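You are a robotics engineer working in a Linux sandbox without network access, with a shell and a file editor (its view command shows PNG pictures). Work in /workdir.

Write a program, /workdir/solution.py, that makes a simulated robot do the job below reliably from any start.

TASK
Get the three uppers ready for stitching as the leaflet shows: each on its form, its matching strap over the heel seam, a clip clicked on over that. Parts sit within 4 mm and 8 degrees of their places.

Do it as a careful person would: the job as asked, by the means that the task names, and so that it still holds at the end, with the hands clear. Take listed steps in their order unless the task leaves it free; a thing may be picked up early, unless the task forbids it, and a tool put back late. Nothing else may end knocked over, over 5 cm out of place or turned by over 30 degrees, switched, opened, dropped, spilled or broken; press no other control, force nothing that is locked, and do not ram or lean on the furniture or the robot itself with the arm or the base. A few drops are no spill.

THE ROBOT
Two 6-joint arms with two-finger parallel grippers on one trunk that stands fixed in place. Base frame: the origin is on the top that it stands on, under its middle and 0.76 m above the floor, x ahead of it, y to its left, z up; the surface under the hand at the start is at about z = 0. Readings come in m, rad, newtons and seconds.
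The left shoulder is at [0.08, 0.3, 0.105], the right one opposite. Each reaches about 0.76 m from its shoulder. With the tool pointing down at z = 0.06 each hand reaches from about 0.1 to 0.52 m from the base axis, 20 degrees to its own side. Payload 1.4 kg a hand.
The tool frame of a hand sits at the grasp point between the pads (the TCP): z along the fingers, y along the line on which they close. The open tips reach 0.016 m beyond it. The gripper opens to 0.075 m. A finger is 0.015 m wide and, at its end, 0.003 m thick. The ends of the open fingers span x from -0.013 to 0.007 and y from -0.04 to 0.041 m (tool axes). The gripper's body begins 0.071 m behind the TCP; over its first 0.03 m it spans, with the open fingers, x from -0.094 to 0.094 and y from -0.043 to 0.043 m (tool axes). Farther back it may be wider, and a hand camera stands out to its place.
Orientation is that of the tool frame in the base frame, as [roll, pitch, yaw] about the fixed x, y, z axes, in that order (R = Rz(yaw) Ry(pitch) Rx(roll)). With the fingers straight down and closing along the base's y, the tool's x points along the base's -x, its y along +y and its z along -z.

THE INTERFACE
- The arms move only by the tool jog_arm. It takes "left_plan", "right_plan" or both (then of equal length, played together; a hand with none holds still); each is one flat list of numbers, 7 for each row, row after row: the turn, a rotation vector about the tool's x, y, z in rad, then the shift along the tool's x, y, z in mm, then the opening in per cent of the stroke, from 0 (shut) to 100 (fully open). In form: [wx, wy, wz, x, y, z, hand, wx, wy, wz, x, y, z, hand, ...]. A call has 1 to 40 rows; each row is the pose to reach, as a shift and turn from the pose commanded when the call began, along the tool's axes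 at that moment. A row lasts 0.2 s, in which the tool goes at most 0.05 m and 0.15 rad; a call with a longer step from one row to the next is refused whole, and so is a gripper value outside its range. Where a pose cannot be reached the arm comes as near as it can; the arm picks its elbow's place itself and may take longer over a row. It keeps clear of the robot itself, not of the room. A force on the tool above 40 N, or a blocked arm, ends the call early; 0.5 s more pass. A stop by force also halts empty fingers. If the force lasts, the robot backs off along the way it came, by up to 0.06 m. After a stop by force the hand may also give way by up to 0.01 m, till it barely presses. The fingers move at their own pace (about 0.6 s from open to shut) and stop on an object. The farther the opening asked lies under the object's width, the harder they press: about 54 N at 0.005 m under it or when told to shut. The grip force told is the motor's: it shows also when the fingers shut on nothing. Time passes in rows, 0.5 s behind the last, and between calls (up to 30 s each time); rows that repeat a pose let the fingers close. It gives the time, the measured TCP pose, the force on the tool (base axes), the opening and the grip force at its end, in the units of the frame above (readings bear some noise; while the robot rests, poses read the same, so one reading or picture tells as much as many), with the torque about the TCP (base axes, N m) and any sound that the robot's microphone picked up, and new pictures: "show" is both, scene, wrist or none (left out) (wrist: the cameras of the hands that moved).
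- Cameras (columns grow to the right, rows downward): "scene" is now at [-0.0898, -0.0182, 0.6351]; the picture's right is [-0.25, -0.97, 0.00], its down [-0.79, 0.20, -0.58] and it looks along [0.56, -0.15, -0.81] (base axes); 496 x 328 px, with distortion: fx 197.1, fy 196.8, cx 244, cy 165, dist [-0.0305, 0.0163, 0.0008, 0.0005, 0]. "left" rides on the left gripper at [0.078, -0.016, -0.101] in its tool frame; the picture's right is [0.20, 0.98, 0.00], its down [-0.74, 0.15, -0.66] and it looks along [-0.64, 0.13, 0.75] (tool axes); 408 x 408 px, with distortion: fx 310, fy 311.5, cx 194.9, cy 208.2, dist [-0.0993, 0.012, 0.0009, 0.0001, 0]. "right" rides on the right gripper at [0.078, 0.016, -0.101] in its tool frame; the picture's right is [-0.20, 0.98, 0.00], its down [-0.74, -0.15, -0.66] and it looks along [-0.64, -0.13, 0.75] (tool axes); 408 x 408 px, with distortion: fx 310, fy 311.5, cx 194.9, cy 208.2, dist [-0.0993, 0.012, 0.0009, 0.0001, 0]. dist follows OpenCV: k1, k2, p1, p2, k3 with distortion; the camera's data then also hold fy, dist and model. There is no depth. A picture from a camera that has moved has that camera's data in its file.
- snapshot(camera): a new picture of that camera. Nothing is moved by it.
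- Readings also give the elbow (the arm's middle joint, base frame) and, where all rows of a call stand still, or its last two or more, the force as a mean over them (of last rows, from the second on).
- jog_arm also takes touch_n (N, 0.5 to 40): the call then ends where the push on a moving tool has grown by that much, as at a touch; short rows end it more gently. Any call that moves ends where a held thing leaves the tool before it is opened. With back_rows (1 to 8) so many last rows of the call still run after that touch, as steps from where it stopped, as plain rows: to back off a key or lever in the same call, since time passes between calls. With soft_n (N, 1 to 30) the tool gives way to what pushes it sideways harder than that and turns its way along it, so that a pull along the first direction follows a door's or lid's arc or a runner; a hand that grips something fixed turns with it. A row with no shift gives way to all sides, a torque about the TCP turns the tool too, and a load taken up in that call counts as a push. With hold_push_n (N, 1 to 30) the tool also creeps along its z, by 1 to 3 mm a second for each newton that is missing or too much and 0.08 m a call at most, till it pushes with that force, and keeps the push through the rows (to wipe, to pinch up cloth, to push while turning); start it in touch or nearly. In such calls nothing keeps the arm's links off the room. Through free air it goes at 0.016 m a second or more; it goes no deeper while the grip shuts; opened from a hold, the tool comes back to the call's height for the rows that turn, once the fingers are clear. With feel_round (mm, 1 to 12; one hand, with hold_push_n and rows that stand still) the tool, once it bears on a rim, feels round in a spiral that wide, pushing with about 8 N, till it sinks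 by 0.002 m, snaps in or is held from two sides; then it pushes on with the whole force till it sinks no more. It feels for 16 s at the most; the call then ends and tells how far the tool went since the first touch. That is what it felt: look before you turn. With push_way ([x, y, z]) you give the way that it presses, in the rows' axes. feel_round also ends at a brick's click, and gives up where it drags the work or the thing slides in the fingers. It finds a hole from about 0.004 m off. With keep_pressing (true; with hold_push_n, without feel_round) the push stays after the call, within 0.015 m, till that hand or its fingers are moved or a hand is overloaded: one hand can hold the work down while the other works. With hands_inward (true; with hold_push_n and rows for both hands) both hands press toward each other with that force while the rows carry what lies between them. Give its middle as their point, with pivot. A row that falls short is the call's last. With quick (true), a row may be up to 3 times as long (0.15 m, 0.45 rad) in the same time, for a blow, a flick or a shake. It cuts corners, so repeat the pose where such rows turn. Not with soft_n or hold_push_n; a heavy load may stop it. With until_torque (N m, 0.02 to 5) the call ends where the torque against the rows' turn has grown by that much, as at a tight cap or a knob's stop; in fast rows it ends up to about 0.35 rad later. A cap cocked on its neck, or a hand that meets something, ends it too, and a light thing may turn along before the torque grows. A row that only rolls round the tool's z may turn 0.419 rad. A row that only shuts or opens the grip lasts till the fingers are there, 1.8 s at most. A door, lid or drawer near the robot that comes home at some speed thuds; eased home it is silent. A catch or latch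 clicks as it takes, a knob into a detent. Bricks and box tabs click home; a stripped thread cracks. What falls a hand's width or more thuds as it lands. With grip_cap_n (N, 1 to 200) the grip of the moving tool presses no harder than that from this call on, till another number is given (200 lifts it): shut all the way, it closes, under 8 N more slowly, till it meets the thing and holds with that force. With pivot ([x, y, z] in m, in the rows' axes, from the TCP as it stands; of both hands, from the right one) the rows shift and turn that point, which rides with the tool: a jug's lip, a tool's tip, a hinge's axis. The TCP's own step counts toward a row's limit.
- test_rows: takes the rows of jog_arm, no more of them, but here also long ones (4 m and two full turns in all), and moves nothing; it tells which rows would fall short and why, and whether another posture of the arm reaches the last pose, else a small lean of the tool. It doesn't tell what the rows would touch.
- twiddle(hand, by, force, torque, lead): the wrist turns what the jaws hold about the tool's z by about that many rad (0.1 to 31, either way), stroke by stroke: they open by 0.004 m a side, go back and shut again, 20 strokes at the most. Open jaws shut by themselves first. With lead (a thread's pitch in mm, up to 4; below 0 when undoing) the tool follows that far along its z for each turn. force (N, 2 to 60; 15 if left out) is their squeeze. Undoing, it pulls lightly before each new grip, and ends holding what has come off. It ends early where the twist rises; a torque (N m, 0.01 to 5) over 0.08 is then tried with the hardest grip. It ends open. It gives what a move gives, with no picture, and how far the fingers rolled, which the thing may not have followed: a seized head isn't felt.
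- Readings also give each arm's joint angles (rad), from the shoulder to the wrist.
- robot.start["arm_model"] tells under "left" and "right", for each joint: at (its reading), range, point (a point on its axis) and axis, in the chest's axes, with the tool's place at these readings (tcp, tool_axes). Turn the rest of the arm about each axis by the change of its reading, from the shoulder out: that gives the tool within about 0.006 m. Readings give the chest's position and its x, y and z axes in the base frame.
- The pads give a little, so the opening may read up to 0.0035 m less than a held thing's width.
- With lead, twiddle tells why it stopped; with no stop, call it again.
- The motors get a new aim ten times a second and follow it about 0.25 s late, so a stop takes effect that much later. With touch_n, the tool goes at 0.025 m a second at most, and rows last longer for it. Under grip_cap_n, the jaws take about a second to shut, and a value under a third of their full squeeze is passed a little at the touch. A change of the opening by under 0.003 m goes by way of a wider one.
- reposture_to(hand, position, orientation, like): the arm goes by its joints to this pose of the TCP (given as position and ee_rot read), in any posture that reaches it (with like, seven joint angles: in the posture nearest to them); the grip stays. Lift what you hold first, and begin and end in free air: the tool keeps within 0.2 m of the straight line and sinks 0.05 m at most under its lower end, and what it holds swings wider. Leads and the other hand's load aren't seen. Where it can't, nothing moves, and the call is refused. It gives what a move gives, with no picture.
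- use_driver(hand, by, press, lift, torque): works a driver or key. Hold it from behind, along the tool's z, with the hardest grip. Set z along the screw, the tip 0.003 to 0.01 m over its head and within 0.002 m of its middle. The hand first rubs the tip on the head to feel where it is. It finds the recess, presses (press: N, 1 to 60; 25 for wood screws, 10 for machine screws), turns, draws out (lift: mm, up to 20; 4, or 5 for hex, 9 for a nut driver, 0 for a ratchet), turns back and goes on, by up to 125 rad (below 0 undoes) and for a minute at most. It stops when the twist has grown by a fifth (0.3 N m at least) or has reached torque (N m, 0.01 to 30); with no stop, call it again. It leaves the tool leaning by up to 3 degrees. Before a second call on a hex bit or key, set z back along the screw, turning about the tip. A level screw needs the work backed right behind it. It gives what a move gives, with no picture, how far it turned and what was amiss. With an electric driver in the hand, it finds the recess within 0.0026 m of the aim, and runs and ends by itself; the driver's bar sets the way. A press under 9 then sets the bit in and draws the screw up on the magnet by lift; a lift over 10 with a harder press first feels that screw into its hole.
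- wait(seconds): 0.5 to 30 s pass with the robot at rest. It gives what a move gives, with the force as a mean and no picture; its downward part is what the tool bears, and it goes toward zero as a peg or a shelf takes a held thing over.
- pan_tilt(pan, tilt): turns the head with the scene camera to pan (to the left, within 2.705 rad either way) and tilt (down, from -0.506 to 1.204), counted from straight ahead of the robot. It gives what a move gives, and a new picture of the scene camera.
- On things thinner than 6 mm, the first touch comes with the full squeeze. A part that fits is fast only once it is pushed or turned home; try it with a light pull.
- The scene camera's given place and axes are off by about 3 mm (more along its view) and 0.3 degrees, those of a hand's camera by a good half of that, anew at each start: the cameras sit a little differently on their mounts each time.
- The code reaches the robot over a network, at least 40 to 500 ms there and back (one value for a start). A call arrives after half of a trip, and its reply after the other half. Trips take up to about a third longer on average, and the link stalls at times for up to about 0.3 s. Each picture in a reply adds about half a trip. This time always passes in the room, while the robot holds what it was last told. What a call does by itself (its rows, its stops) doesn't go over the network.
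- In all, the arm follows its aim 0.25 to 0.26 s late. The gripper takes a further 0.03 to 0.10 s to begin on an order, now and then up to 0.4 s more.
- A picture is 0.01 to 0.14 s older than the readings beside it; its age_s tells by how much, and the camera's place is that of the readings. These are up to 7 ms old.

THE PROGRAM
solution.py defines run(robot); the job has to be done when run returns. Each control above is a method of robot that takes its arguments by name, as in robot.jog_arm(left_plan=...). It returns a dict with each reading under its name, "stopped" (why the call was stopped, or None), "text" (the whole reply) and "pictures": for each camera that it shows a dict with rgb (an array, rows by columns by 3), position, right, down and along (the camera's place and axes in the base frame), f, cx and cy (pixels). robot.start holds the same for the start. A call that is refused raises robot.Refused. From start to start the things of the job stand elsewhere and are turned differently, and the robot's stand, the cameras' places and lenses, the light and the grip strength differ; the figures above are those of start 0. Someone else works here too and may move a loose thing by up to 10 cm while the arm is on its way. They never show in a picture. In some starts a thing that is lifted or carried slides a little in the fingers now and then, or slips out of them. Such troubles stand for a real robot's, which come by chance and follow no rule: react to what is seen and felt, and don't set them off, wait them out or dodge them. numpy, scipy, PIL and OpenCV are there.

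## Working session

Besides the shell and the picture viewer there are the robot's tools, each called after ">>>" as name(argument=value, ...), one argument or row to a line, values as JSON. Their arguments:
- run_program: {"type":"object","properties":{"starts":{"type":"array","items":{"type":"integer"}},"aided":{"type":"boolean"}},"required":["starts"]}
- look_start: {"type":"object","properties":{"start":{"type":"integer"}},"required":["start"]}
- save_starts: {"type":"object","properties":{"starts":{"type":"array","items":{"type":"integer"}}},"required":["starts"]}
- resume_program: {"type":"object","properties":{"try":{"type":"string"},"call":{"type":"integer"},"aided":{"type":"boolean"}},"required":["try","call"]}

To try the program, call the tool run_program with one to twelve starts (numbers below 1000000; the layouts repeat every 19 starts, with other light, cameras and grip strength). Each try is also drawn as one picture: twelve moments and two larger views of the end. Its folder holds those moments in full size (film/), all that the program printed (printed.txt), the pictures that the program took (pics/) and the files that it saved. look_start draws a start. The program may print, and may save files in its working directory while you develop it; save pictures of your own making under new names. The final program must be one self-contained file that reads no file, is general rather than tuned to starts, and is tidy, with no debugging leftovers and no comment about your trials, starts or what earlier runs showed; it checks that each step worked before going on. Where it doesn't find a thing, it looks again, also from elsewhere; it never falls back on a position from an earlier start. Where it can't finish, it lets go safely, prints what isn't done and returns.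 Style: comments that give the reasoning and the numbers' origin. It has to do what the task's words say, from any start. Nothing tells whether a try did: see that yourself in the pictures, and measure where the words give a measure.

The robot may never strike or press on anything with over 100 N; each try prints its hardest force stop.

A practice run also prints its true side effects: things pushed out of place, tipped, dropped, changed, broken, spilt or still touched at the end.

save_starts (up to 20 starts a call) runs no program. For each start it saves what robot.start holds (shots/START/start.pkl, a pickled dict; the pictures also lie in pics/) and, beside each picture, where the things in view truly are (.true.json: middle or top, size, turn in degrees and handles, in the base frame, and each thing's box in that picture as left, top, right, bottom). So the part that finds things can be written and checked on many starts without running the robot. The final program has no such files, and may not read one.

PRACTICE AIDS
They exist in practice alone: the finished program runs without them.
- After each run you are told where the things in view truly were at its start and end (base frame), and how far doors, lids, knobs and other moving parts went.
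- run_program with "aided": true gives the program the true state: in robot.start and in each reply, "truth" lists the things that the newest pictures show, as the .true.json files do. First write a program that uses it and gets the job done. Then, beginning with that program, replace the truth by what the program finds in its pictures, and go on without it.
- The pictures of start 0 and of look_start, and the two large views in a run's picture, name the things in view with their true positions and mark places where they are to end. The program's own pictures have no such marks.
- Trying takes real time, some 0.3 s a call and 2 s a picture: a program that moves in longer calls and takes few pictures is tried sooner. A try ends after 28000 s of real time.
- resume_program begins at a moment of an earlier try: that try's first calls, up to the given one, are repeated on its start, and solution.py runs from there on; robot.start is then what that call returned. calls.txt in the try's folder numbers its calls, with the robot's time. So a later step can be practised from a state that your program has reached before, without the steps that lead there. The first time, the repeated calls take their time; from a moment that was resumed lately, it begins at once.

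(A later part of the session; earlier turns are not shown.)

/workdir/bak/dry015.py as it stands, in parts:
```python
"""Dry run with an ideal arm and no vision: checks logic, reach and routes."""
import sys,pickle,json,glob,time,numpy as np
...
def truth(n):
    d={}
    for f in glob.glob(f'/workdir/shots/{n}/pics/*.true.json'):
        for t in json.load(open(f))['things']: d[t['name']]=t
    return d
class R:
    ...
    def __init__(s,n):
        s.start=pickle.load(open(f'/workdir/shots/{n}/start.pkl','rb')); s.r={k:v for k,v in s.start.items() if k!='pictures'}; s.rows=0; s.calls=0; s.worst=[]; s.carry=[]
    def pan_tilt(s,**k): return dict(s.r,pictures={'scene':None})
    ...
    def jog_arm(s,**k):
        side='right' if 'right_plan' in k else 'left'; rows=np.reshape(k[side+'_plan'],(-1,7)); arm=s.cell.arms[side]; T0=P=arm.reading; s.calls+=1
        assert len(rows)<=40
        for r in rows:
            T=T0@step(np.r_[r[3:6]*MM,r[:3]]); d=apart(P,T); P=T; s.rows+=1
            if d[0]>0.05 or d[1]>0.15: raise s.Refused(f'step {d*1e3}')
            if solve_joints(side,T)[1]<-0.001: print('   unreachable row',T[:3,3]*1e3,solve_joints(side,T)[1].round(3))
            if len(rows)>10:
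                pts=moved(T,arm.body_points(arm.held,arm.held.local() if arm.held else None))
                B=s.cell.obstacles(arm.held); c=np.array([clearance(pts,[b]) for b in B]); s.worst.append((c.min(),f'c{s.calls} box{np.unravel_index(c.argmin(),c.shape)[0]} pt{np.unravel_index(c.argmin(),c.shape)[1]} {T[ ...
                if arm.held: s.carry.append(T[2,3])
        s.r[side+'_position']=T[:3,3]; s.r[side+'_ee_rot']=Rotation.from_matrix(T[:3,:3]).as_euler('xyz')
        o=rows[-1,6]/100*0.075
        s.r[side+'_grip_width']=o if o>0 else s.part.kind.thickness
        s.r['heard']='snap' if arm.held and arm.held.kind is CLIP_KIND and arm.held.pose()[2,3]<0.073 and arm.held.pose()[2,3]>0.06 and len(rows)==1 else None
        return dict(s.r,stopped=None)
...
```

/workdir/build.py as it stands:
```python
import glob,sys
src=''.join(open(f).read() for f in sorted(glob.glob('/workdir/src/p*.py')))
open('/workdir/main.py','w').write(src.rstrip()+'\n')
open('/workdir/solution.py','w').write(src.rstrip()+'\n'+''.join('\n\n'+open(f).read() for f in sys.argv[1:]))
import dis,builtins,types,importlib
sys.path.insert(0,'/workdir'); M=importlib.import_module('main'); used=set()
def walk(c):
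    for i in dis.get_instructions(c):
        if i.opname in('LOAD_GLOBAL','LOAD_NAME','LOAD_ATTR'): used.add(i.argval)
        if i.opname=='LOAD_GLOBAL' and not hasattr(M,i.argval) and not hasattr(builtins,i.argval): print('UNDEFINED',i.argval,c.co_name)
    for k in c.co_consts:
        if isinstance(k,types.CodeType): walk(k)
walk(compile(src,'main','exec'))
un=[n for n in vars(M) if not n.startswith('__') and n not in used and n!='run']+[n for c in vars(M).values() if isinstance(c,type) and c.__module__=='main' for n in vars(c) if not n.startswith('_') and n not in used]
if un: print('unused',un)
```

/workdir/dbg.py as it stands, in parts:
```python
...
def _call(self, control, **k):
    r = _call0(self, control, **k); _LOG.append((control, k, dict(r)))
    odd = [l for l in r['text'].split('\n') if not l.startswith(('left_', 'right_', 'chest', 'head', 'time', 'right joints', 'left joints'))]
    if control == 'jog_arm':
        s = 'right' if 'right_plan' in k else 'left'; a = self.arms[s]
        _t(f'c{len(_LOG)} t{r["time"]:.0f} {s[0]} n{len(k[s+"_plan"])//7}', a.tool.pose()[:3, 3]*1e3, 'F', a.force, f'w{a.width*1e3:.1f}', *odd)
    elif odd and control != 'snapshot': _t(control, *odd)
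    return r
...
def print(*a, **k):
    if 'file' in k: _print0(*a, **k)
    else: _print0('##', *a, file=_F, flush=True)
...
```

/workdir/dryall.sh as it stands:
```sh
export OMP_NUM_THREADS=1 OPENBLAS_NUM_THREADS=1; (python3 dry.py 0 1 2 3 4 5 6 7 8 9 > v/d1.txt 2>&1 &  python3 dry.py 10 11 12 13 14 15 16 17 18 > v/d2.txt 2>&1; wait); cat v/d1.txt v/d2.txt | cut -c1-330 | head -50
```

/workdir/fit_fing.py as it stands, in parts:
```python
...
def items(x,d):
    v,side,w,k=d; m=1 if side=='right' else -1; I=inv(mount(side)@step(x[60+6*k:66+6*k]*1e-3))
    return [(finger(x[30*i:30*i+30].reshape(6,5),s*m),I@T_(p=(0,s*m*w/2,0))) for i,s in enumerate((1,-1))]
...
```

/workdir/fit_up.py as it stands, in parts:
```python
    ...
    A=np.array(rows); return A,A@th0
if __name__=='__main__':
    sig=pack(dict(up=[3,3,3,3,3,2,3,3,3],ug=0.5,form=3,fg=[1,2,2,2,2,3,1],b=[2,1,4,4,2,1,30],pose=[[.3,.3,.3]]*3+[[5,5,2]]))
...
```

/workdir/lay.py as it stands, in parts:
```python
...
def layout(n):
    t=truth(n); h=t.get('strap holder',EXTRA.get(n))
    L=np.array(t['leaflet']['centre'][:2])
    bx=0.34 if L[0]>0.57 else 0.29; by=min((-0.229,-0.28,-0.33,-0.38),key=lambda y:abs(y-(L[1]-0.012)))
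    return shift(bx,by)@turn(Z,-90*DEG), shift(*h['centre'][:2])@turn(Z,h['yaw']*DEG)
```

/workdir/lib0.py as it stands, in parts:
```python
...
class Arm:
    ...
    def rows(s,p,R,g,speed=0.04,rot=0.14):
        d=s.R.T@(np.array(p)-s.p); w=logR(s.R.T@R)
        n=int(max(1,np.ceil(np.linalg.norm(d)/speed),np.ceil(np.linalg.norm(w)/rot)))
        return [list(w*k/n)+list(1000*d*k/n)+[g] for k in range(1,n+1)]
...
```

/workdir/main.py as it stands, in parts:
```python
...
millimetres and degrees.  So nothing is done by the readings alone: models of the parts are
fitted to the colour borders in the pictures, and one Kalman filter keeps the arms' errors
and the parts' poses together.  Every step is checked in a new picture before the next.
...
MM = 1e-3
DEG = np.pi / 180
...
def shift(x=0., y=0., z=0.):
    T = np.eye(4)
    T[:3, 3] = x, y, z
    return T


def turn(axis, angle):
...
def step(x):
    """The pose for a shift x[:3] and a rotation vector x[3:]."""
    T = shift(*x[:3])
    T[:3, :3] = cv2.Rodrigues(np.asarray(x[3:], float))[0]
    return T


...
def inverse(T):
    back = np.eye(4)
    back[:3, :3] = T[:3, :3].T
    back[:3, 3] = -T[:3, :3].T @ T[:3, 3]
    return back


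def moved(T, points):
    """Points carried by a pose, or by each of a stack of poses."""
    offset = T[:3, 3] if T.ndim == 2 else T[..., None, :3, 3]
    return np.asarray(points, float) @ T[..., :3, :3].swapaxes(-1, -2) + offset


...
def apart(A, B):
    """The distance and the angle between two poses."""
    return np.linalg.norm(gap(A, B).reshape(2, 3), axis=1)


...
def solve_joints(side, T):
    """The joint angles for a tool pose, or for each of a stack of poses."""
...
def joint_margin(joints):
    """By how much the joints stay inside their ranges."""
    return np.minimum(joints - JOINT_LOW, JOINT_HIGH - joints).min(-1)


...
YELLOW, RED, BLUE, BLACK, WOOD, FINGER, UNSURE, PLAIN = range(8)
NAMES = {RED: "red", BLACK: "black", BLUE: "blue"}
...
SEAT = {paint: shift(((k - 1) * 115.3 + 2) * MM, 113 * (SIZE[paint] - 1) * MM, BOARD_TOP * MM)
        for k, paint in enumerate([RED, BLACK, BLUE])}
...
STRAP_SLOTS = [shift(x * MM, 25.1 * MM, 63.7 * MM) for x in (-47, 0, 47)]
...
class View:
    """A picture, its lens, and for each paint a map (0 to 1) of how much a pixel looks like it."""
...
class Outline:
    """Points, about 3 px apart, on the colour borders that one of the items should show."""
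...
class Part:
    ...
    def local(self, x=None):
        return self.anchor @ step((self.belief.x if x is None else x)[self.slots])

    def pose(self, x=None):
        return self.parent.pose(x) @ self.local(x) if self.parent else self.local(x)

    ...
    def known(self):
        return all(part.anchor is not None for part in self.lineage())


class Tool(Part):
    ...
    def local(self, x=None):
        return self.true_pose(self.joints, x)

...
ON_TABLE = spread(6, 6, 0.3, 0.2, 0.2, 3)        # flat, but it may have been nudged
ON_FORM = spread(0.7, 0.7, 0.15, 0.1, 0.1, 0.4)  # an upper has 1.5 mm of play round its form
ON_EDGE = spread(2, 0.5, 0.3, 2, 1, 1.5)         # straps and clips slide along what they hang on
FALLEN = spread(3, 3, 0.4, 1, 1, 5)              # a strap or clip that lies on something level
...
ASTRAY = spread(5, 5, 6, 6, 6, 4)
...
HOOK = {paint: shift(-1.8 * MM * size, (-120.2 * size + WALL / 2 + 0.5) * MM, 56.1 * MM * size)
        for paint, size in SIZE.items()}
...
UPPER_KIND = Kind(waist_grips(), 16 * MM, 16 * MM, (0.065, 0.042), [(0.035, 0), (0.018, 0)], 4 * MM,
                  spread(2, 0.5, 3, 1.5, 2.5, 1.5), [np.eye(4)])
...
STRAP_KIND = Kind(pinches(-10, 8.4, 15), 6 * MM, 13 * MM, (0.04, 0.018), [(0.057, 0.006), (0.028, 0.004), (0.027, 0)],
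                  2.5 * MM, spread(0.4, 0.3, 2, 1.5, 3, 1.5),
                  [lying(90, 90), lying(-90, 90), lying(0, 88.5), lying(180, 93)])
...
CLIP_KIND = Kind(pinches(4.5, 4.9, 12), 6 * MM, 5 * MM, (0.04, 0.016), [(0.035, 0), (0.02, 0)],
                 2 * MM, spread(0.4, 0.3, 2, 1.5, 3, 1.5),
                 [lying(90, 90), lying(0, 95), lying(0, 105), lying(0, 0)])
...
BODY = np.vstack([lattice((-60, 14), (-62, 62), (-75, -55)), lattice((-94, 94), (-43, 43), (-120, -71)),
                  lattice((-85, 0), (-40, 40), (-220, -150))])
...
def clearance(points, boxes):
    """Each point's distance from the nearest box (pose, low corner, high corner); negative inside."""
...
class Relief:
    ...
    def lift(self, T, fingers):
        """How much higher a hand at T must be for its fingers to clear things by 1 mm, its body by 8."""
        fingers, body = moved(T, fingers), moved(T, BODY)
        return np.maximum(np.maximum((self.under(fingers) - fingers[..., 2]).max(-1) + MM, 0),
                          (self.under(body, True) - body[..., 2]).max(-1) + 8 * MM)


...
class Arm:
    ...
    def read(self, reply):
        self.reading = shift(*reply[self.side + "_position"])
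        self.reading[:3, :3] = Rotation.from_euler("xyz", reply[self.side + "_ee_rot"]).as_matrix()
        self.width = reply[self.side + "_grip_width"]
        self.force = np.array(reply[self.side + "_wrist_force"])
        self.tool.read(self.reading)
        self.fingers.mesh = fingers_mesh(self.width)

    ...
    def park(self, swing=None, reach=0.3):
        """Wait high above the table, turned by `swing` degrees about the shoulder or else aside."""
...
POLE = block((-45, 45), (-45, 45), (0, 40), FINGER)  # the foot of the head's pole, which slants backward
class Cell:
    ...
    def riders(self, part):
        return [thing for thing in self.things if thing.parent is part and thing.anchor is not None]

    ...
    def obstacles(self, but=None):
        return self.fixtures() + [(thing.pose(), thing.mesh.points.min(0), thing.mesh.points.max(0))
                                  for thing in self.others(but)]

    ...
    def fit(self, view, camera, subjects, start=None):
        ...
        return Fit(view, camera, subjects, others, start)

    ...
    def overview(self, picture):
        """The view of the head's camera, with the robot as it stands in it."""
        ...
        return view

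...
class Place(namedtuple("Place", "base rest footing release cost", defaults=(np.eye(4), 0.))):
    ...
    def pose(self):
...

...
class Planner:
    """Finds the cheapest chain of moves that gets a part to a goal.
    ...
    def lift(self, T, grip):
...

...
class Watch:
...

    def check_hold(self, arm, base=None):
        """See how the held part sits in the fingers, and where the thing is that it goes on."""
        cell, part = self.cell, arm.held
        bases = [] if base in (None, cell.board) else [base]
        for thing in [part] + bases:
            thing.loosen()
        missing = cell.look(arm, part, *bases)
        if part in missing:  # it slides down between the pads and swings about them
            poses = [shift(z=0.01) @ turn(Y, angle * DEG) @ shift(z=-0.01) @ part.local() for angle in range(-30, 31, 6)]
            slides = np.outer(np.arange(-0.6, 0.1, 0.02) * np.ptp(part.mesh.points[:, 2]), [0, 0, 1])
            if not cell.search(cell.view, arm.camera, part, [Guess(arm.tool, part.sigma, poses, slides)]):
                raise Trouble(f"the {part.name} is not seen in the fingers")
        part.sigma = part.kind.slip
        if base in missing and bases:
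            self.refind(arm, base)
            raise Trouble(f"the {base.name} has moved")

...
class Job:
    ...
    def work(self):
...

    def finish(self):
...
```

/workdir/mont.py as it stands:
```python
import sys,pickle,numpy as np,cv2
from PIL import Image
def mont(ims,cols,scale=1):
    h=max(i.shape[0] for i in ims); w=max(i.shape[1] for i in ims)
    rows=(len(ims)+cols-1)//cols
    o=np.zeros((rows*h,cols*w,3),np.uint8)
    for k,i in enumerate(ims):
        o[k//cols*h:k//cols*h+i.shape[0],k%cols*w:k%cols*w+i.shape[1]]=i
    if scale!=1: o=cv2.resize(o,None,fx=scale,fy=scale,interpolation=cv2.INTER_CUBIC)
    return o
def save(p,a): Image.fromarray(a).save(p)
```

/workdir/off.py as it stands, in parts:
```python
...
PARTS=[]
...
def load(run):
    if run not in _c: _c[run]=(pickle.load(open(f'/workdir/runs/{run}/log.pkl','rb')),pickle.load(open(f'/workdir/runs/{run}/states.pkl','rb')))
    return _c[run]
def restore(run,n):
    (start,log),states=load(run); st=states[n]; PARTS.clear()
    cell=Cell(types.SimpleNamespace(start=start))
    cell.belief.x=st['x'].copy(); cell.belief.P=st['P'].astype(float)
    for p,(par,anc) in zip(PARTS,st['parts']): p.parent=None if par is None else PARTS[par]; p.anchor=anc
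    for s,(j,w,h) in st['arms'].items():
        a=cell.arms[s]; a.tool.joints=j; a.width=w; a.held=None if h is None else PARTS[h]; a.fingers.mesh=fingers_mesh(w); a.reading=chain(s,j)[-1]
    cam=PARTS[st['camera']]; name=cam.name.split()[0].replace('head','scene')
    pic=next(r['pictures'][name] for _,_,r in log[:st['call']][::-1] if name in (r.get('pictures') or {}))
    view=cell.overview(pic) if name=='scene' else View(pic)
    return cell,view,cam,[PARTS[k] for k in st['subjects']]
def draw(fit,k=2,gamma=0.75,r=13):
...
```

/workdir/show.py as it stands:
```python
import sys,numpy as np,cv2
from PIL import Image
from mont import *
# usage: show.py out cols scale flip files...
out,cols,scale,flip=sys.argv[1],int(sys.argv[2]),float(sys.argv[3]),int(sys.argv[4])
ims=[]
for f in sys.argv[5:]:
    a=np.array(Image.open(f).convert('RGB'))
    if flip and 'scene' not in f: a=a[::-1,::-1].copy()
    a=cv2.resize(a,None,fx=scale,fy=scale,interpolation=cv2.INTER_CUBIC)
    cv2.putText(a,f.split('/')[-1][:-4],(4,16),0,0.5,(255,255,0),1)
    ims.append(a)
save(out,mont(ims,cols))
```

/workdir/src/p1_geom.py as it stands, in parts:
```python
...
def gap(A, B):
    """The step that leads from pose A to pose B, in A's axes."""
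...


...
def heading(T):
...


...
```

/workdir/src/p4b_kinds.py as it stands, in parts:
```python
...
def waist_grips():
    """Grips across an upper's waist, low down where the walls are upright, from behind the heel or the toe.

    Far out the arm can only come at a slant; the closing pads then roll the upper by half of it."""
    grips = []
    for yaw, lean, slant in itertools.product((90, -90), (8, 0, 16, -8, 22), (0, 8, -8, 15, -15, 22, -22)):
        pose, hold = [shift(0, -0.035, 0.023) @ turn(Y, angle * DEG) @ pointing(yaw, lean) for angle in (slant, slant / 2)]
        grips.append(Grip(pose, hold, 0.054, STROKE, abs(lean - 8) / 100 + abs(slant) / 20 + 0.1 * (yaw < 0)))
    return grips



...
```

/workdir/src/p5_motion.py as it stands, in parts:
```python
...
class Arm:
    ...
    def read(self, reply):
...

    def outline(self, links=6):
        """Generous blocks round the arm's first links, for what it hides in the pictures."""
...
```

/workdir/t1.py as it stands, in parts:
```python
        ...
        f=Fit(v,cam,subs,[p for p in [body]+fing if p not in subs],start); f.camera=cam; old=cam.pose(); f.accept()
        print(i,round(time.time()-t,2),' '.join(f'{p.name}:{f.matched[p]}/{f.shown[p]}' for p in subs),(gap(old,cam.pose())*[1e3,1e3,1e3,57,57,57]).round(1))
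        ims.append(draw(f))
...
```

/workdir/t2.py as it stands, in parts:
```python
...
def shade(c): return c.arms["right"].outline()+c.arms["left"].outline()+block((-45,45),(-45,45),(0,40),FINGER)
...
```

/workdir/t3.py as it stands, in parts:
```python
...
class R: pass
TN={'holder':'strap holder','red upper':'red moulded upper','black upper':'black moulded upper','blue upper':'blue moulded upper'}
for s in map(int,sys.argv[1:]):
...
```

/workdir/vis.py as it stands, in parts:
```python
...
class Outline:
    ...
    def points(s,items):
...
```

```bash
cd /workdir; cat > dry.py <<'EOF'
"""Dry run with an ideal arm and no vision: checks logic, reach and routes."""
import sys,pickle,json,glob,time,numpy as np
import main as M
from main import *
np.set_printoptions(precision=0,suppress=True,linewidth=200)
def truth(n):
    d={}
    for f in glob.glob(f'/workdir/shots/{n}/pics/*.true.json'):
        for t in json.load(open(f))['things']: d[t['name']]=t
    return d
EXTRA={1:dict(centre=[.255,-.675],yaw=-55),6:dict(centre=[.24,-.62],yaw=-90),11:dict(centre=[.059,-.611],yaw=-122),18:dict(centre=[.266,-.609],yaw=-76)}
class R:
    class Refused(Exception): pass
    def __init__(s,n):
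        s.start=pickle.load(open(f'/workdir/shots/{n}/start.pkl','rb')); s.r={k:v for k,v in s.start.items() if k!='pictures'}; s.rows=0; s.calls=0; s.worst=[]; s.out=[]
    def pan_tilt(s,**k): return dict(s.r,pictures={'scene':None})
    def snapshot(s,camera): return {'pictures':{camera:None}}
    def jog_arm(s,**k):
        side='right' if 'right_plan' in k else 'left'; rows=np.reshape(k[side+'_plan'],(-1,7)); arm=s.cell.arms[side]; T0=P=arm.reading; s.calls+=1
        assert len(rows)<=40
        for r in rows:
            T=T0@step(np.r_[r[3:6]*MM,r[:3]]); d=apart(P,T); P=T; s.rows+=1
            if d[0]>0.05 or d[1]>0.15: raise s.Refused(f'step {d*1e3}')
            m=joint_margin(solve_joints(side,T))
            if m<-0.001: s.out.append(f'unreachable row {T[:3,3]*1e3} {m:.3f}')
            if len(rows)>10:
                pts=moved(T,np.vstack([BODY[::2],arm.fingers.mesh.points]+([moved(arm.held.local(),arm.held.mesh.points[::10])] if arm.held else [])))
                B=s.cell.obstacles(arm.held); c=np.array([clearance(pts,[b]) for b in B]); s.worst.append((c.min(),f'c{s.calls} box{np.unravel_index(c.argmin(),c.shape)[0]} {T[:3,3]*1e3}'))
        s.r[side+'_position']=T[:3,3]; s.r[side+'_ee_rot']=Rotation.from_matrix(T[:3,:3]).as_euler('xyz')
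        o=rows[-1,6]/100*0.075
        s.r[side+'_grip_width']=o if o>0 else s.span
        s.r['heard']='snap' if arm.held and arm.held.kind is CLIP_KIND and 0.06<arm.held.pose()[2,3]<0.073 and len(rows)==1 else None
        return dict(s.r,stopped=None)
def setup(n):
    t=truth(n); r=R(n); job=Job(r); cell=r.cell=job.cell
    if 'strap holder' not in t: t['strap holder']=EXTRA[n]
    if 'red moulded upper' not in t: t['red moulded upper']=dict(centre=[.42,-.6],yaw=-170)
    def P(k): return shift(*t[k]['centre'][:2])@turn(Z,t[k]['yaw']*DEG)
    L=np.array(t['leaflet']['centre'][:2]); bx=0.34 if L[0]>0.57 else 0.29; by=min((-0.229,-0.28,-0.33,-0.38),key=lambda y:abs(y-(L[1]-0.012)))
    def find(*parts):
        for p in parts:
            p.put(None,shift(bx,by)@turn(Z,-90*DEG) if p is cell.board else P('strap holder') if p is cell.holder else P(NAMES[p.paint]+' moulded upper'),ON_TABLE)
        for a in cell.arms.values(): a.park()
    cell.find=find; cell.snap=lambda arm:setattr(cell,'view',None); cell.look=lambda arm,*w,**k:(setattr(cell,'view',None),[])[1]
    def search(view,camera,part,guesses):
        if part.kind is STRAP_KIND: part.put(cell.holder,STRAP_SLOTS[[BLACK,BLUE,RED].index(part.paint)],ON_EDGE)
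        return True
    cell.search=search; job.watch.refind=lambda *a:None
    take,put=job.take,job.put
    def name(part,g):
        z=g.pose[:3,2]; x=g.pose[:3,0]
        if part.kind is UPPER_KIND: return f'{"h" if x[1]<0 else "t"}{np.arcsin(-np.sign(x[1])*z[1])/DEG:.0f}'+(f's{np.arcsin(z[0])/DEG:.0f}' if abs(z[0])>.01 else '')
        return f'{"ABWW"[part.kind.grips.index(next(k for k in part.kind.grips if k is g))//29] if 0 else "ABWV"[[k is g for k in part.kind.grips].index(True)//29]}{[k is g for k in part.kind.grips].index(True)%29*5-70}'
    def tk(arm,part,g):
        r.span=g.span; l=Planner(cell,part).lift(part.pose()@g.pose,g)
        r.out.append(f'{part.name[:3]}{part.name.split()[-1][0].upper()}{"L" if arm.side=="left" else ""} {name(part,g)}'+(f'^{l*1e3:.0f}' if l>.0005 else '')); take(arm,part,g)
    def pt(arm,p):
        part=arm.held; l=Planner(cell,part).lift(p.pose()@p.release@inverse(part.local()),arm.grasp)
        if l>.0005: r.out[-1]+=f'v{l*1e3:.0f}'
        if p.cost or p.base is cell.holder: r.out[-1]+=f'>{p.base.name[:5] if p.base else p.pose()[:2,3]*1e3}'+(f'/{np.arcsin(p.release[0,2])/DEG:.0f}' if p.release[0,2] else '')
        put(arm,p)
    job.take,job.put=tk,pt
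    M.print=lambda *a,**k: r.out.append(a[0]) if not a[0].startswith('All') else None
    return r,job,cell
def dry(n):
    r,job,cell=setup(n); t0=time.time(); job.work(); job.finish()
    w=sorted(r.worst)[0]
    print(n,f'{time.time()-t0:.0f}s c{r.calls} r{r.rows} clr {w[0]*1e3:.0f}',' | '.join(r.out[:16]),flush=True)
if __name__=='__main__':
    for n in sys.argv[1:] or range(19): dry(int(n))
EOF
sed -i 's/cut -c1-330/cut -c1-400/' dryall.sh; time bash dryall.sh
```

```text
0 29s c251 r1095 clr 5 blaU h8 | bluU h16s-8^1 | redU h8 | redS A10>blue  | redS B10 | blaS A10 | bluS A10 | cliC A10 | cliC A10 | cliC A10
1 26s c218 r992 clr 9 blaU h8 | bluU h8 | redU h8s-15^5 | redS A10 | blaS A10 | bluS A10 | cliC A10 | cliC A10 | cliC A10
2 27s c214 r917 clr 14 blaU h8 | bluU h-8 | redU h8 | redS A15 | blaS A10 | bluS A10 | cliC A10 | cliC A10 | cliC A10
3 42s c252 r1196 clr 12 blaU h8 | bluU h8 | redU h8 | redS A5>black | redS B10 | blaS B-25v4 | bluS A0v1 | cliC A5 | cliC A10 | cliC A5
4 25s c214 r913 clr 8 blaU h8 | bluU h16 | redU h8 | redS A-10v1 | blaS A10 | bluS A10 | cliC A10 | cliC A10 | cliC A10
5 29s c215 r1010 clr 10 blaU h8 | bluU h22 | redU h8 | redS B-20v3 | blaS A10 | bluS A10 | cliC A10 | cliC A10 | cliC A10
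6 31s c250 r1061 clr 13 blaU h8 | bluU h-8 | redU h16 | redS A10>black | redS B10 | blaS A10 | bluS A10 | cliC A10 | cliC A10 | cliC A10
7 25s c217 r972 clr -6 blaU h-8 | bluU h8 | redU h8 | redS A-5 | blaS A10 | bluS A10 | cliC A10 | cliC A10 | cliC A10
8 30s c249 r1101 clr 13 blaU h8^7 | bluU h8 | redU h8 | redS A10>blue  | redS B10 | blaS A10 | bluS A10 | cliC A10 | cliC A10 | cliC A10
9 30s c250 r1061 clr 2 blaU h8 | bluU h22 | redU h8s-8 | redS A10>blue  | redS B10 | blaS A10 | bluS A10 | cliC A10 | cliC A10 | cliC A10
10 25s c213 r913 clr 7 blaU h8 | bluU h22s-7^1v8 | redU h8 | redS A-10v1 | blaS A10 | bluS A10 | cliC A10 | cliC A10 | cliC A10
11 53s c273 r1213 clr 13 blaU h8 | bluU t8>[300.  90.] | bluU h8 | redU h8 | redS A10>blue  | redS B-20^4 | blaS A-10v1 | bluS A10 | cliC A10 | cliC A5 | cliC A10
12 36s c251 r1090 clr -26 blaU h8 | bluU h0s-22^8 | redU h0s-15^4 | redS A10>blue  | redS B10 | blaS A10 | bluS A10 | cliC A5 | cliC A10 | cliC A10
13 30s c251 r1079 clr 9 blaU h8 | bluU h16 | redU h0 | redS A10>blue  | redS B10 | blaS A10 | bluS A10 | cliC A5 | cliC A10 | cliC A10
14 30s c217 r1123 clr 14 blaU h-8 | bluU h-8 | redU h8 | redS B-15v2 | blaS B10 | bluS A5 | cliC A10 | cliC A10 | cliC A5
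15 32s c251 r1058 clr 7 blaU h8 | bluU h22s-14^5 | redU h8 | redS A10>blue  | redS B10 | blaS A5 | bluS A10 | cliC A5 | cliC A10 | cliC A10
16 27s c216 r1080 clr 7 blaU h8 | bluU h0s-15^4 | redU h8 | redS B-15v2 | blaS B10 | bluS A10 | cliC A10 | cliC A10 | cliC A10
17 38s c253 r1191 clr 5 blaU h8 | bluU h16s-14^5 | redU h8 | redS A5>black | redS B10 | blaS B-10v1 | bluS A0v1 | cliC A5 | cliC A10 | cliC A5
18 24s c215 r925 clr 14 blaU h8 | bluU h8 | redU h16 | redS A5 | blaS A10 | bluS A10 | cliC A10 | cliC A10 | cliC A10
real	4m55.339s
user	9m37.635s
sys	0m9.808s
```

```bash
cd /workdir; sed -i 's/abs(lean - 8) \/ 100 + abs(slant) \/ 20 + 0.1/abs(lean - 8) \/ 100 + (slant \/ 12) ** 2 + 0.1/' src/p4b_kinds.py; python3 build.py
cat > t8.py <<'EOF'
from dry import *
import cProfile,pstats
for n in map(int,sys.argv[1:]):
    r,job,cell=setup(n); pr=cProfile.Profile(); pr.enable(); job.work(); pr.disable(); print(n,r.out); print([(round(a*1e3),b) for a,b in sorted(r.worst)[:6]])
pstats.Stats(pr).sort_stats('cumtime').print_stats(14)
EOF
export OMP_NUM_THREADS=1; python3 t8.py 12 > v/a.txt & python3 t8.py 7 | head -2; wait; cut -c1-420 v/a.txt
```

```text
unused ['poses', 'shifts']
7 ['blaU h-8', 'bluU h8', 'redU h8', 'redS A-5', 'blaS A10', 'bluS A10', 'cliC A10', 'cliC A10', 'cliC A10']
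[(-6, 'c55 box10 [ 411. -511.   87.]'), (-5, 'c37 box9 [ 308. -397.   70.]'), (-5, 'c37 box9 [ 308. -397.   70.]'), (13, 'c29 box11 [202. 159.  88.]'), (13, 'c29 box11 [202. 159.  88.]'), (16, 'c100 box10 [ 215. -277.  132.]')]
12 ['blaU h8', 'bluUL h8>[290. 131.]', 'bluU h8', 'redU h0s-15^4', 'redS A10>blue ', 'redS B10', 'blaS A10', 'bluS A10', 'cliC A5', 'cliC A10', 'cliC A10']
[(-26, 'c76 box6 [ 530. -516.   96.]'), (-21, 'c76 box6 [ 531. -517.  131.]'), (-17, 'c76 box6 [ 530. -516.  165.]'), (-7, 'c76 box6 [ 527. -514.  200.]'), (3, 'c68 box6 [ 527. -514.   92.]'), (3, 'c68 box6 [ 527. -514.   92.]')]
         19471711 function calls (19449778 primitive calls) in 44.705 seconds

   Ordered by: cumulative time
   List reduced from 347 to 14 due to restriction <14>

   ncalls  tottime  percall  cumtime  percall filename:lineno(function)
        1    0.000    0.000   44.705   44.705 /workdir/main.py:1659(work)
       14    0.000    0.000   44.693    3.192 /workdir/main.py:1647(attempt)
       12    0.007    0.001   40.447    3.371 /workdir/main.py:1595(advance)
       45    0.115    0.003   22.302    0.496 /workdir/main.py:939(travel)
       11    0.002    0.000   12.584    1.144 /workdir/dry.py:54(tk)
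    13459    2.561    0.000   11.835    0.001 /workdir/main.py:767(clearance)
       22    0.003    0.000   11.679    0.531 /workdir/main.py:1282(next_move)
       11    0.002    0.000   11.497    1.045 /workdir/main.py:1489(take)
     2941    0.241    0.000   11.395    0.004 /workdir/main.py:1255(strain)
    63184    1.349    0.000    9.953    0.000 /workdir/main.py:565(errors)
       99    0.002    0.000    9.344    0.094 /workdir/main.py:1248(__init__)
       99    0.626    0.006    9.311    0.094 /workdir/main.py:782(__init__)
    18716    0.212    0.000    8.879    0.000 /workdir/main.py:582(joints_for)
       11    0.002    0.000    8.759    0.796 /workdir/dry.py:57(pt)
```

```bash
cd /workdir; python3 - <<'EOF'
from dry import *
for n in (7,12):
    t=truth(n)
    for k in t:
        if 'upper' in k or 'leaf' in k or 'holder' in k: print(n,k,t[k]['centre'],t[k].get('size'),t[k]['yaw'])
EOF
python3 show.py v/a.png 2 2 0 shots/7/pics/*scene.png shots/12/pics/*scene.png
```

```text
7 red moulded upper [0.406, -0.543, 0.027] [0.077, 0.232, 0.055] -180.0
7 black moulded upper [0.197, -0.019, 0.028] [0.079, 0.238, 0.056] 88.0
7 blue moulded upper [0.201, 0.194, 0.029] [0.081, 0.245, 0.058] 1.0
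7 leaflet [0.598, -0.267, 0.135] [0.42, 0.183, 0.27] -87.0
7 strap holder [0.174, -0.554, 0.032] [0.15, 0.1, 0.064] -87.0
12 red moulded upper [0.532, -0.549, 0.027] [0.077, 0.232, 0.055] -171.0
12 black moulded upper [0.334, 0.008, 0.028] [0.079, 0.238, 0.056] -87.0
12 blue moulded upper [0.332, 0.213, 0.029] [0.081, 0.245, 0.058] -138.0
12 leaflet [0.595, -0.179, 0.135] [0.42, 0.183, 0.27] -87.0
12 strap holder [0.145, -0.528, 0.032] [0.15, 0.1, 0.064] -95.0
```

View /workdir/v/a.png

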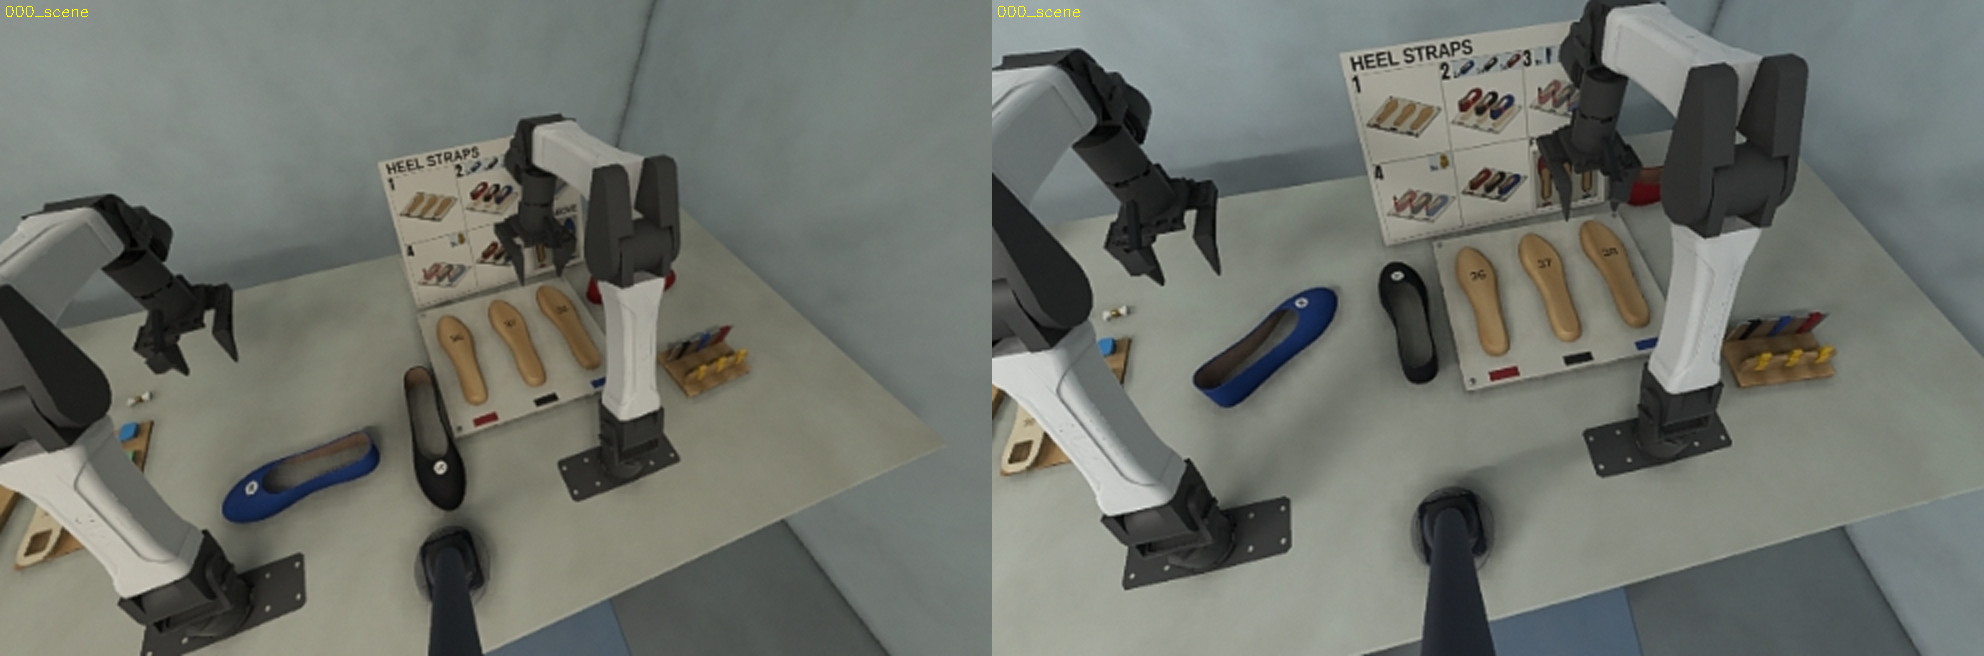

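```bash
cd /workdir; sed -i 's/by=min((-0.229,-0.28,-0.33,-0.38),key=lambda y:abs(y-(L\[1\]-0.012)))/by=L[1]-0.012/' dry.py
cat > dbg.py <<'EOF'
# ---- development only
import pickle as _pk, time as _tm, traceback as _tb
np.set_printoptions(precision=1, suppress=True, linewidth=200)
_LOG, _N, _U = [], [0], np.array([1e3, 1e3, 1e3, 57.3, 57.3, 57.3])
_F = open('trace.txt', 'w')
def _t(*a): print(*a, file=_F, flush=True)
_PARTS, _STATES = [], {}
def _wrap(cls, name):
    def deco(f):
        old = getattr(cls, name); setattr(cls, name, lambda self, *a, **k: f(old, self, *a, **k))
    return deco
@_wrap(Part, '__init__')
def _(old, self, *a, **k): old(self, *a, **k); _PARTS.append(self)
def _ix(p): return None if p is None else _PARTS.index(p)
def _state(self, camera, subjects):
    _N[0] += 1
    _STATES[_N[0]] = dict(x=self.belief.x.copy(), P=self.belief.P.astype(np.float32), parts=[(_ix(p.parent), p.anchor, p.sigma) for p in _PARTS], call=len(_LOG),
        arms={s: (a.tool.joints, a.width, _ix(a.held)) for s, a in self.arms.items()}, camera=_ix(camera), subjects=[_ix(p) for p in subjects])
_IN = [None]
@_wrap(Cell, 'fit')
def _(old, self, view, camera, subjects, start=None):
    f = old(self, view, camera, subjects, start)
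    if _IN[0] is not None: _IN[0].append(f'{f.matched[subjects[0]]}/{f.shown[subjects[0]]}'); return f
    _state(self, camera, subjects)
    _t(f'  fit{_N[0]} c{len(_LOG)}', ' '.join(f'{p.name}:{f.matched[p]}/{f.shown[p]}' for p in subjects), 'cam', gap(camera.pose(), camera.pose(f.x))*_U)
    return f
@_wrap(Cell, 'search')
def _(old, self, view, camera, part, guesses):
    _state(self, camera, [part]); _IN[0] = []; t = _tm.process_time()
    try: ok = old(self, view, camera, part, guesses)
    finally: fits, _IN[0] = _IN[0], None
    _t(f'  search{_N[0]} c{len(_LOG)} {part.name} {ok} {_tm.process_time()-t:.0f}s', *fits, *([part.parent and part.parent.name, gap(np.eye(4), part.pose())*_U, 'sig', part.sigma[2]*1e3] if ok else []))
    return ok
def _pack(r):
    r = dict(r)
    if r.get('pictures'): r['pictures'] = {n: dict(p, rgb=cv2.imencode('.png', p['rgb'])[1]) for n, p in r['pictures'].items()}
    return r
@_wrap(Cell, 'call')
def _(old, self, control, **k):
    r = old(self, control, **k); _LOG.append((control, k, _pack(r)))
    odd = [l for l in r['text'].split('\n') if not l.startswith(('left_', 'right_', 'chest', 'head', 'time', 'right joints', 'left joints'))]
    if control == 'jog_arm':
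        s = 'right' if 'right_plan' in k else 'left'; a = self.arms[s]
        _t(f'c{len(_LOG)} t{r["time"]:.0f} {s[0]} n{len(k[s+"_plan"])//7}', a.tool.pose()[:3, 3]*1e3, 'F', a.force, f'w{a.width*1e3:.1f}', *odd)
    elif odd and control != 'snapshot': _t(control, *odd)
    return r
@_wrap(Cell, '__init__')
def _(old, self, robot): old(self, robot); globals()['_CELL'] = self
@_wrap(Job, 'take')
def _(old, self, arm, part, g):
    k = [h is g for h in part.kind.grips].index(True)
    print('take', part.name, arm.side, f'{"ht"[k//35]}{(8,0,16,-8,22)[k%35//7]}s{(0,8,-8,15,-15,22,-22)[k%7]}' if part.kind is UPPER_KIND else f'{"ABWV"[k//29]}{k%29*5-70}', 'from', part.parent and part.parent.name, gap(np.eye(4), part.pose())*_U)
    old(self, arm, part, g)
@_wrap(Job, 'put')
def _(old, self, arm, place):
    print('put', arm.held.name, 'on', place.base and place.base.name, gap(np.eye(4), place.pose())*_U, 'tilt', round(np.arcsin(place.release[0, 2])/DEG)); old(self, arm, place)
@_wrap(Job, 'let_go')
def _(old, self, arm, place):
    print('let go', arm.held.name, 'off', gap(place.pose() @ place.release, arm.held.pose())*_U); old(self, arm, place)
@_wrap(Watch, 'check_hold')
def _(old, self, arm, base=None):
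    old(self, arm, base); print('hold', arm.held.name, gap(inverse(arm.grasp.hold), arm.held.local())*_U)
@_wrap(Watch, 'inspect')
def _(old, self, upper):
    old(self, upper)
    print('inspect', upper.name, gap(SEAT[upper.paint], upper.local())*_U if upper.parent else 'astray', *[x for r in self.cell.riders(upper) for x in (r.name, gap(HOOK[upper.paint], r.local())*_U)])
_print0 = print
def print(*a, **k):
    if 'file' in k: _print0(*a, **k)
    else: _print0('##', *a, file=_F, flush=True)
_run0 = run
def run(robot):
    t = _tm.process_time()
    try: _run0(robot)
    except Exception: _print0(_tb.format_exc().strip().split('\n')[-1]); print('\n'.join(l for l in _tb.format_exc().split('\n') if '^^' not in l and '~~' not in l)[-900:])
    _print0(*[l.strip()[3:].replace('Trouble: the ', '')[:70] for l in open('trace.txt') if l.startswith(('## Trouble', '## Not', '## All'))][-6:], sep=' | ')
    for p in _CELL.things:
        if p.known(): _t('END', p.name, p.pose()[:3, 3]*1e3, round(heading(p.pose())/DEG, 1), p.parent and p.parent.name)
    _t('arm', _CELL.belief.x[_CELL.arms['right'].tool.slots][12:]/DEG)
    print('calls', len(_LOG), 'cpu', round(_tm.process_time()-t), 'time', _CELL.reply['time'])
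    _pk.dump((_pack(robot.start), _LOG), open('log.pkl', 'wb')); _pk.dump(_STATES, open('states.pkl', 'wb'))
EOF
python3 - <<'EOF'
s=open('/workdir/off.py').read()
s=s.replace("for p,(par,anc) in zip(PARTS,st['parts']): p.parent=None if par is None else PARTS[par]; p.anchor=anc","for p,(par,anc,sig) in zip(PARTS,st['parts']): p.parent=None if par is None else PARTS[par]; p.anchor=anc; p.sigma=next((s for s in (ON_EDGE,ON_FORM,ON_TABLE,FALLEN,ASTRAY) if (s==sig).all()),sig)")
s=s.replace("    view=cell.overview(pic) if name=='scene' else View(pic)\n","    pic=dict(pic,rgb=cv2.imdecode(pic['rgb'],1)); cell.shade.mesh=POLE+cell.arms['right'].outline(1)+cell.arms['left'].outline(1)\n    view=cell.view=cell.overview(pic) if name=='scene' else View(pic)\n")
s+='''
def render(cell,view,cam,parts=None,k=2):
    """The picture with the believed outlines."""
    im=cv2.resize((255*(view.rgb/255)**0.75).astype(np.uint8),None,fx=k,fy=k,interpolation=cv2.INTER_CUBIC)
    things=[t for t in cell.things+cam.blinds if t.known()]; items=[(t.mesh,inverse(cam.pose())@t.pose()) for t in things]
    for n,t in enumerate(things):
        if t in cam.blinds or (parts and t not in parts): continue
        for u in Outline(view,items,n).found: cv2.circle(im,tuple(np.round(((u+.5)*k-.5)*16).astype(int)),12,(0,255,0),-1,cv2.LINE_AA,4)
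    return im[::-1,::-1].copy() if 'head' not in cam.name else im
if __name__=='__main__':
    import sys
    ims=[]
    for n in sys.argv[2:]:
        cell,view,cam,subs=restore(sys.argv[1],int(n))
        im=draw(cell.fit(view,cam,subs),r=11) if all(s.known() for s in subs) else render(cell,view,cam)
        im=cv2.resize(im,None,fx=.75,fy=.75,interpolation=cv2.INTER_AREA); cv2.putText(im,n,(5,20),0,.6,(255,255,0),2); ims.append(cv2.copyMakeBorder(im,0,612-im.shape[0],0,max(612-im.shape[1],0),0)[:,:612])
    c=min(3,len(ims)); ims+=[ims[0]*0]*(-len(ims)%c)
    Image.fromarray(np.vstack([np.hstack(ims[i:i+c]) for i in range(0,len(ims),c)])).save('/workdir/v/a.png')
'''
open('/workdir/off.py','w').write(s)
EOF
cat > ev.sh <<'EOF'
#!/bin/bash
# events of a run prefix: ev.sh 013
for d in runs/$1_start*; do echo "== $d $(grep '## calls' $d/trace.txt)"; grep -n "## Trouble\|## Not\|Error\|stopped\|short\|heard: [^s]\|reach" $d/trace.txt | cut -c1-${2:-150} | head -${3:-8}; done
EOF
python3 build.py dbg.py; du -sh runs
```

```text
unused ['poses', 'shifts']
660M	runs
```

>>> run_program(
  starts=[0,4,15,17],
)

```text
start 0: the program ran to its end; ended at 626 s after 445 calls; force stops 0; side effects: none; picture: runs/016_start0/film.png
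truly, at the start (base frame, m): red moulded upper middle [0.389, -0.581, 0.027], turned -158.0 degrees; red folded strap middle [0.25, -0.627, 0.043], turned -94.0 degrees; black moulded upper middle [0.319, 0.006, 0.028], turned -88.0 degrees; black folded strap middle [0.257, -0.534, 0.043], turned -94.0 degrees; blue moulded upper middle [0.364, 0.168, 0.029], turned -85.0 degrees; blue folded strap middle [0.253, -0.581, 0.043], turned -94.0 degrees; binding clip middle [0.207, -0.53, 0.04], turned -94.0 degrees; binding clip middle [0.204, -0.577, 0.04], turned -94.0 degrees; binding clip middle [0.2, -0.624, 0.04], turned -94.0 degrees; gel heel pad middle [0.375, 0.47, 0.018], turned -90.0 degrees; leaflet middle [0.598, -0.216, 0.135], turned -88.0 degrees; white bow middle [0.45, 0.475, 0.005], turned -82.0 degrees; parts rest middle [0.3, 0.512, 0.008], turned -90.0 degrees; right insole middle [0.295, 0.55, 0.017], turned -90.0 degrees; strap holder middle [0.228, -0.579, 0.032], turned -94.0 degrees; right cup sole middle [0.3, 0.647, 0.007], turned -88.0 degrees
truly, at the end (base frame, m): red moulded upper middle [0.342, -0.116, 0.039], turned -90.0 degrees; black moulded upper middle [0.344, -0.23, 0.04], turned -90.0 degrees; blue moulded upper middle [0.347, -0.344, 0.041], turned -90.0 degrees; binding clip middle [0.227, -0.116, 0.068], turned 91.0 degrees; binding clip middle [0.227, -0.23, 0.07], turned 90.0 degrees; binding clip middle [0.226, -0.344, 0.072], turned -92.0 degrees; forefoot cushion middle [0.313, 0.47, 0.017], turned -90.0 degrees; strap holder middle [0.228, -0.579, 0.032], turned -95.0 degrees; steel shank middle [0.24, 0.47, 0.017], turned -90.0 degrees; gel heel pad middle [0.375, 0.47, 0.018], turned -90.0 degrees; parts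 rest middle [0.3, 0.512, 0.008], turned -90.0 degrees; white bow middle [0.45, 0.475, 0.005], turned -82.0 degrees
All three uppers are ready for stitching.

start 4: the program ran to its end; ended at 694 s after 431 calls; force stops 0; side effects: none; picture: runs/016_start4/film.png
truly, at the start (base frame, m): red moulded upper middle [0.402, -0.553, 0.027], turned -159.0 degrees; red folded strap middle [0.213, -0.571, 0.043], turned -52.0 degrees; black moulded upper middle [0.339, 0.019, 0.028], turned -88.0 degrees; black folded strap middle [0.154, -0.498, 0.043], turned -52.0 degrees; blue moulded upper middle [0.308, 0.166, 0.029], turned -81.0 degrees; blue folded strap middle [0.183, -0.535, 0.043], turned -52.0 degrees; binding clip middle [0.115, -0.529, 0.04], turned -52.0 degrees; binding clip middle [0.144, -0.566, 0.04], turned -52.0 degrees; binding clip middle [0.173, -0.603, 0.04], turned -52.0 degrees; gel heel pad middle [0.375, 0.47, 0.018], turned -90.0 degrees; leaflet middle [0.604, -0.246, 0.135], turned -90.0 degrees; white bow middle [0.45, 0.475, 0.005], turned -82.0 degrees; parts rest middle [0.3, 0.512, 0.008], turned -90.0 degrees; strap holder middle [0.164, -0.55, 0.032], turned -52.0 degrees
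truly, at the end (base frame, m): red moulded upper middle [0.341, -0.115, 0.039], turned -90.0 degrees; red folded strap middle [0.226, -0.116, 0.046], turned -90.0 degrees; black moulded upper middle [0.343, -0.23, 0.04], turned -90.0 degrees; black folded strap middle [0.226, -0.229, 0.047], turned -90.0 degrees; blue moulded upper middle [0.347, -0.344, 0.041], turned -90.0 degrees; blue folded strap middle [0.226, -0.342, 0.049], turned -91.0 degrees; binding clip middle [0.226, -0.115, 0.068], turned 90.0 degrees; binding clip middle [0.226, -0.23, 0.07], turned 90.0 degrees; binding clip middle [0.226, -0.344, 0.072], turned -90.0 degrees; gel heel pad middle [0.375, 0.47, 0.018], turned -90.0 degrees; parts rest middle [0.3, 0.512, 0.008], turned -90.0 degrees; strap holder middle [0.164, -0.55, 0.032], turned -52.0 degrees; white bow middle [0.45, 0.475, 0.005], turned -82.0 degrees; leaflet middle [0.604, -0.246, 0.135], turned -90.0 degrees
black upper has moved. | black upper has moved. | All three uppers are ready for stitching.

start 15: the program ran to its end; ended at 2265 s after 750 calls; force stops 0; side effects: none; picture: runs/016_start15/film.png
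truly, at the start (base frame, m): red moulded upper middle [0.348, -0.568, 0.027], turned 160.0 degrees; red folded strap middle [0.165, -0.55, 0.043], turned -80.0 degrees; black moulded upper middle [0.291, 0.025, 0.028], turned -86.0 degrees; black folded strap middle [0.149, -0.457, 0.043], turned -80.0 degrees; blue moulded upper middle [0.322, 0.221, 0.029], turned -86.0 degrees; blue folded strap middle [0.157, -0.503, 0.043], turned -80.0 degrees; binding clip middle [0.1, -0.465, 0.04], turned -80.0 degrees; binding clip middle [0.108, -0.512, 0.04], turned -80.0 degrees; binding clip middle [0.115, -0.558, 0.04], turned -80.0 degrees; leaflet middle [0.592, -0.234, 0.135], turned -90.0 degrees; gel heel pad middle [0.375, 0.47, 0.018], turned -90.0 degrees; white bow middle [0.45, 0.475, 0.005], turned -82.0 degrees; parts rest middle [0.3, 0.512, 0.008], turned -90.0 degrees; right insole middle [0.295, 0.55, 0.017], turned -90.0 degrees; strap holder middle [0.132, -0.508, 0.032], turned -80.0 degrees; right cup sole middle [0.3, 0.647, 0.007], turned -88.0 degrees
truly, at the end (base frame, m): red moulded upper middle [0.341, -0.115, 0.039], turned -90.0 degrees; red folded strap middle [0.256, -0.433, 0.005], turned 100.0 degrees; black moulded upper middle [0.344, -0.23, 0.04], turned -90.0 degrees; blue moulded upper middle [0.346, -0.345, 0.041], turned -90.0 degrees; forefoot cushion middle [0.313, 0.47, 0.017], turned -90.0 degrees; steel shank middle [0.24, 0.47, 0.017], turned -90.0 degrees; gel heel pad middle [0.375, 0.47, 0.018], turned -90.0 degrees; parts rest middle [0.3, 0.512, 0.008], turned -90.0 degrees; strap holder middle [0.132, -0.508, 0.032], turned -80.0 degrees; white bow middle [0.45, 0.475, 0.005], turned -82.0 degrees; leaflet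 middle [0.592, -0.234, 0.135], turned -90.0 degrees
red strap is nowhere to be seen. | red strap is nowhere to be seen. | red strap is nowhere to be seen. | red strap is nowhere to be seen. | red strap is nowhere to be seen. | Not done: the red strap over its seam; the black strap over its seam;

start 17: the program ran to its end; ended at 722 s after 395 calls; force stops 0; side effects: none; picture: runs/016_start17/film.png
truly, at the start (base frame, m): red moulded upper middle [0.427, -0.583, 0.027], turned -165.0 degrees; red folded strap middle [0.169, -0.558, 0.043], turned -103.0 degrees; black moulded upper middle [0.295, 0.052, 0.028], turned -77.0 degrees; black folded strap middle [0.191, -0.467, 0.043], turned -103.0 degrees; blue moulded upper middle [0.302, 0.227, 0.029], turned -83.0 degrees; blue folded strap middle [0.18, -0.513, 0.043], turned -103.0 degrees; binding clip middle [0.142, -0.455, 0.04], turned -103.0 degrees; binding clip middle [0.131, -0.501, 0.04], turned -103.0 degrees; binding clip middle [0.12, -0.547, 0.04], turned -103.0 degrees; leaflet middle [0.549, -0.226, 0.135], turned -90.0 degrees; white bow middle [0.4, 0.475, 0.005], turned -82.0 degrees; parts rest middle [0.25, 0.512, 0.008], turned -90.0 degrees; steel shank middle [0.19, 0.47, 0.017], turned -90.0 degrees; right insole middle [0.245, 0.55, 0.017], turned -90.0 degrees; strap holder middle [0.155, -0.507, 0.032], turned -103.0 degrees
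truly, at the end (base frame, m): red moulded upper middle [0.29, -0.115, 0.039], turned -90.0 degrees; red folded strap middle [0.175, -0.115, 0.046], turned -89.0 degrees; black moulded upper middle [0.294, -0.23, 0.04], turned -90.0 degrees; black folded strap middle [0.176, -0.232, 0.047], turned -90.0 degrees; blue moulded upper middle [0.297, -0.345, 0.041], turned -90.0 degrees; blue folded strap middle [0.081, -0.489, 0.005], turned -150.0 degrees; binding clip middle [0.119, -0.547, 0.04], turned -103.0 degrees; gel heel pad middle [0.325, 0.47, 0.018], turned -90.0 degrees; forefoot cushion middle [0.263, 0.47, 0.017], turned -90.0 degrees; parts rest middle [0.25, 0.512, 0.008], turned -90.0 degrees; right insole middle [0.245, 0.55, 0.017], turned -90.0 degrees; white bow middle [0.4, 0.475, 0.005], turned -82.0 degrees; strap holder middle [0.154, -0.507, 0.032], turned -103.0 degrees; low heel middle [0.408, 0.647, 0.007], turned -86.0 degrees; leaflet middle [0.549, -0.226, 0.135], turned -90.0 degrees
Trouble: no grip gets the blue strap from where it is to its place. | Trouble: no grip gets the blue strap from where it is to its place. | Trouble: no grip gets the blue strap from where it is to its place. | Trouble: no grip gets the blue strap from where it is to its place. | Trouble: no grip gets the blue strap from where it is to its place. | Not done: the blue strap over its seam; a clip on the red upper; a cli
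```

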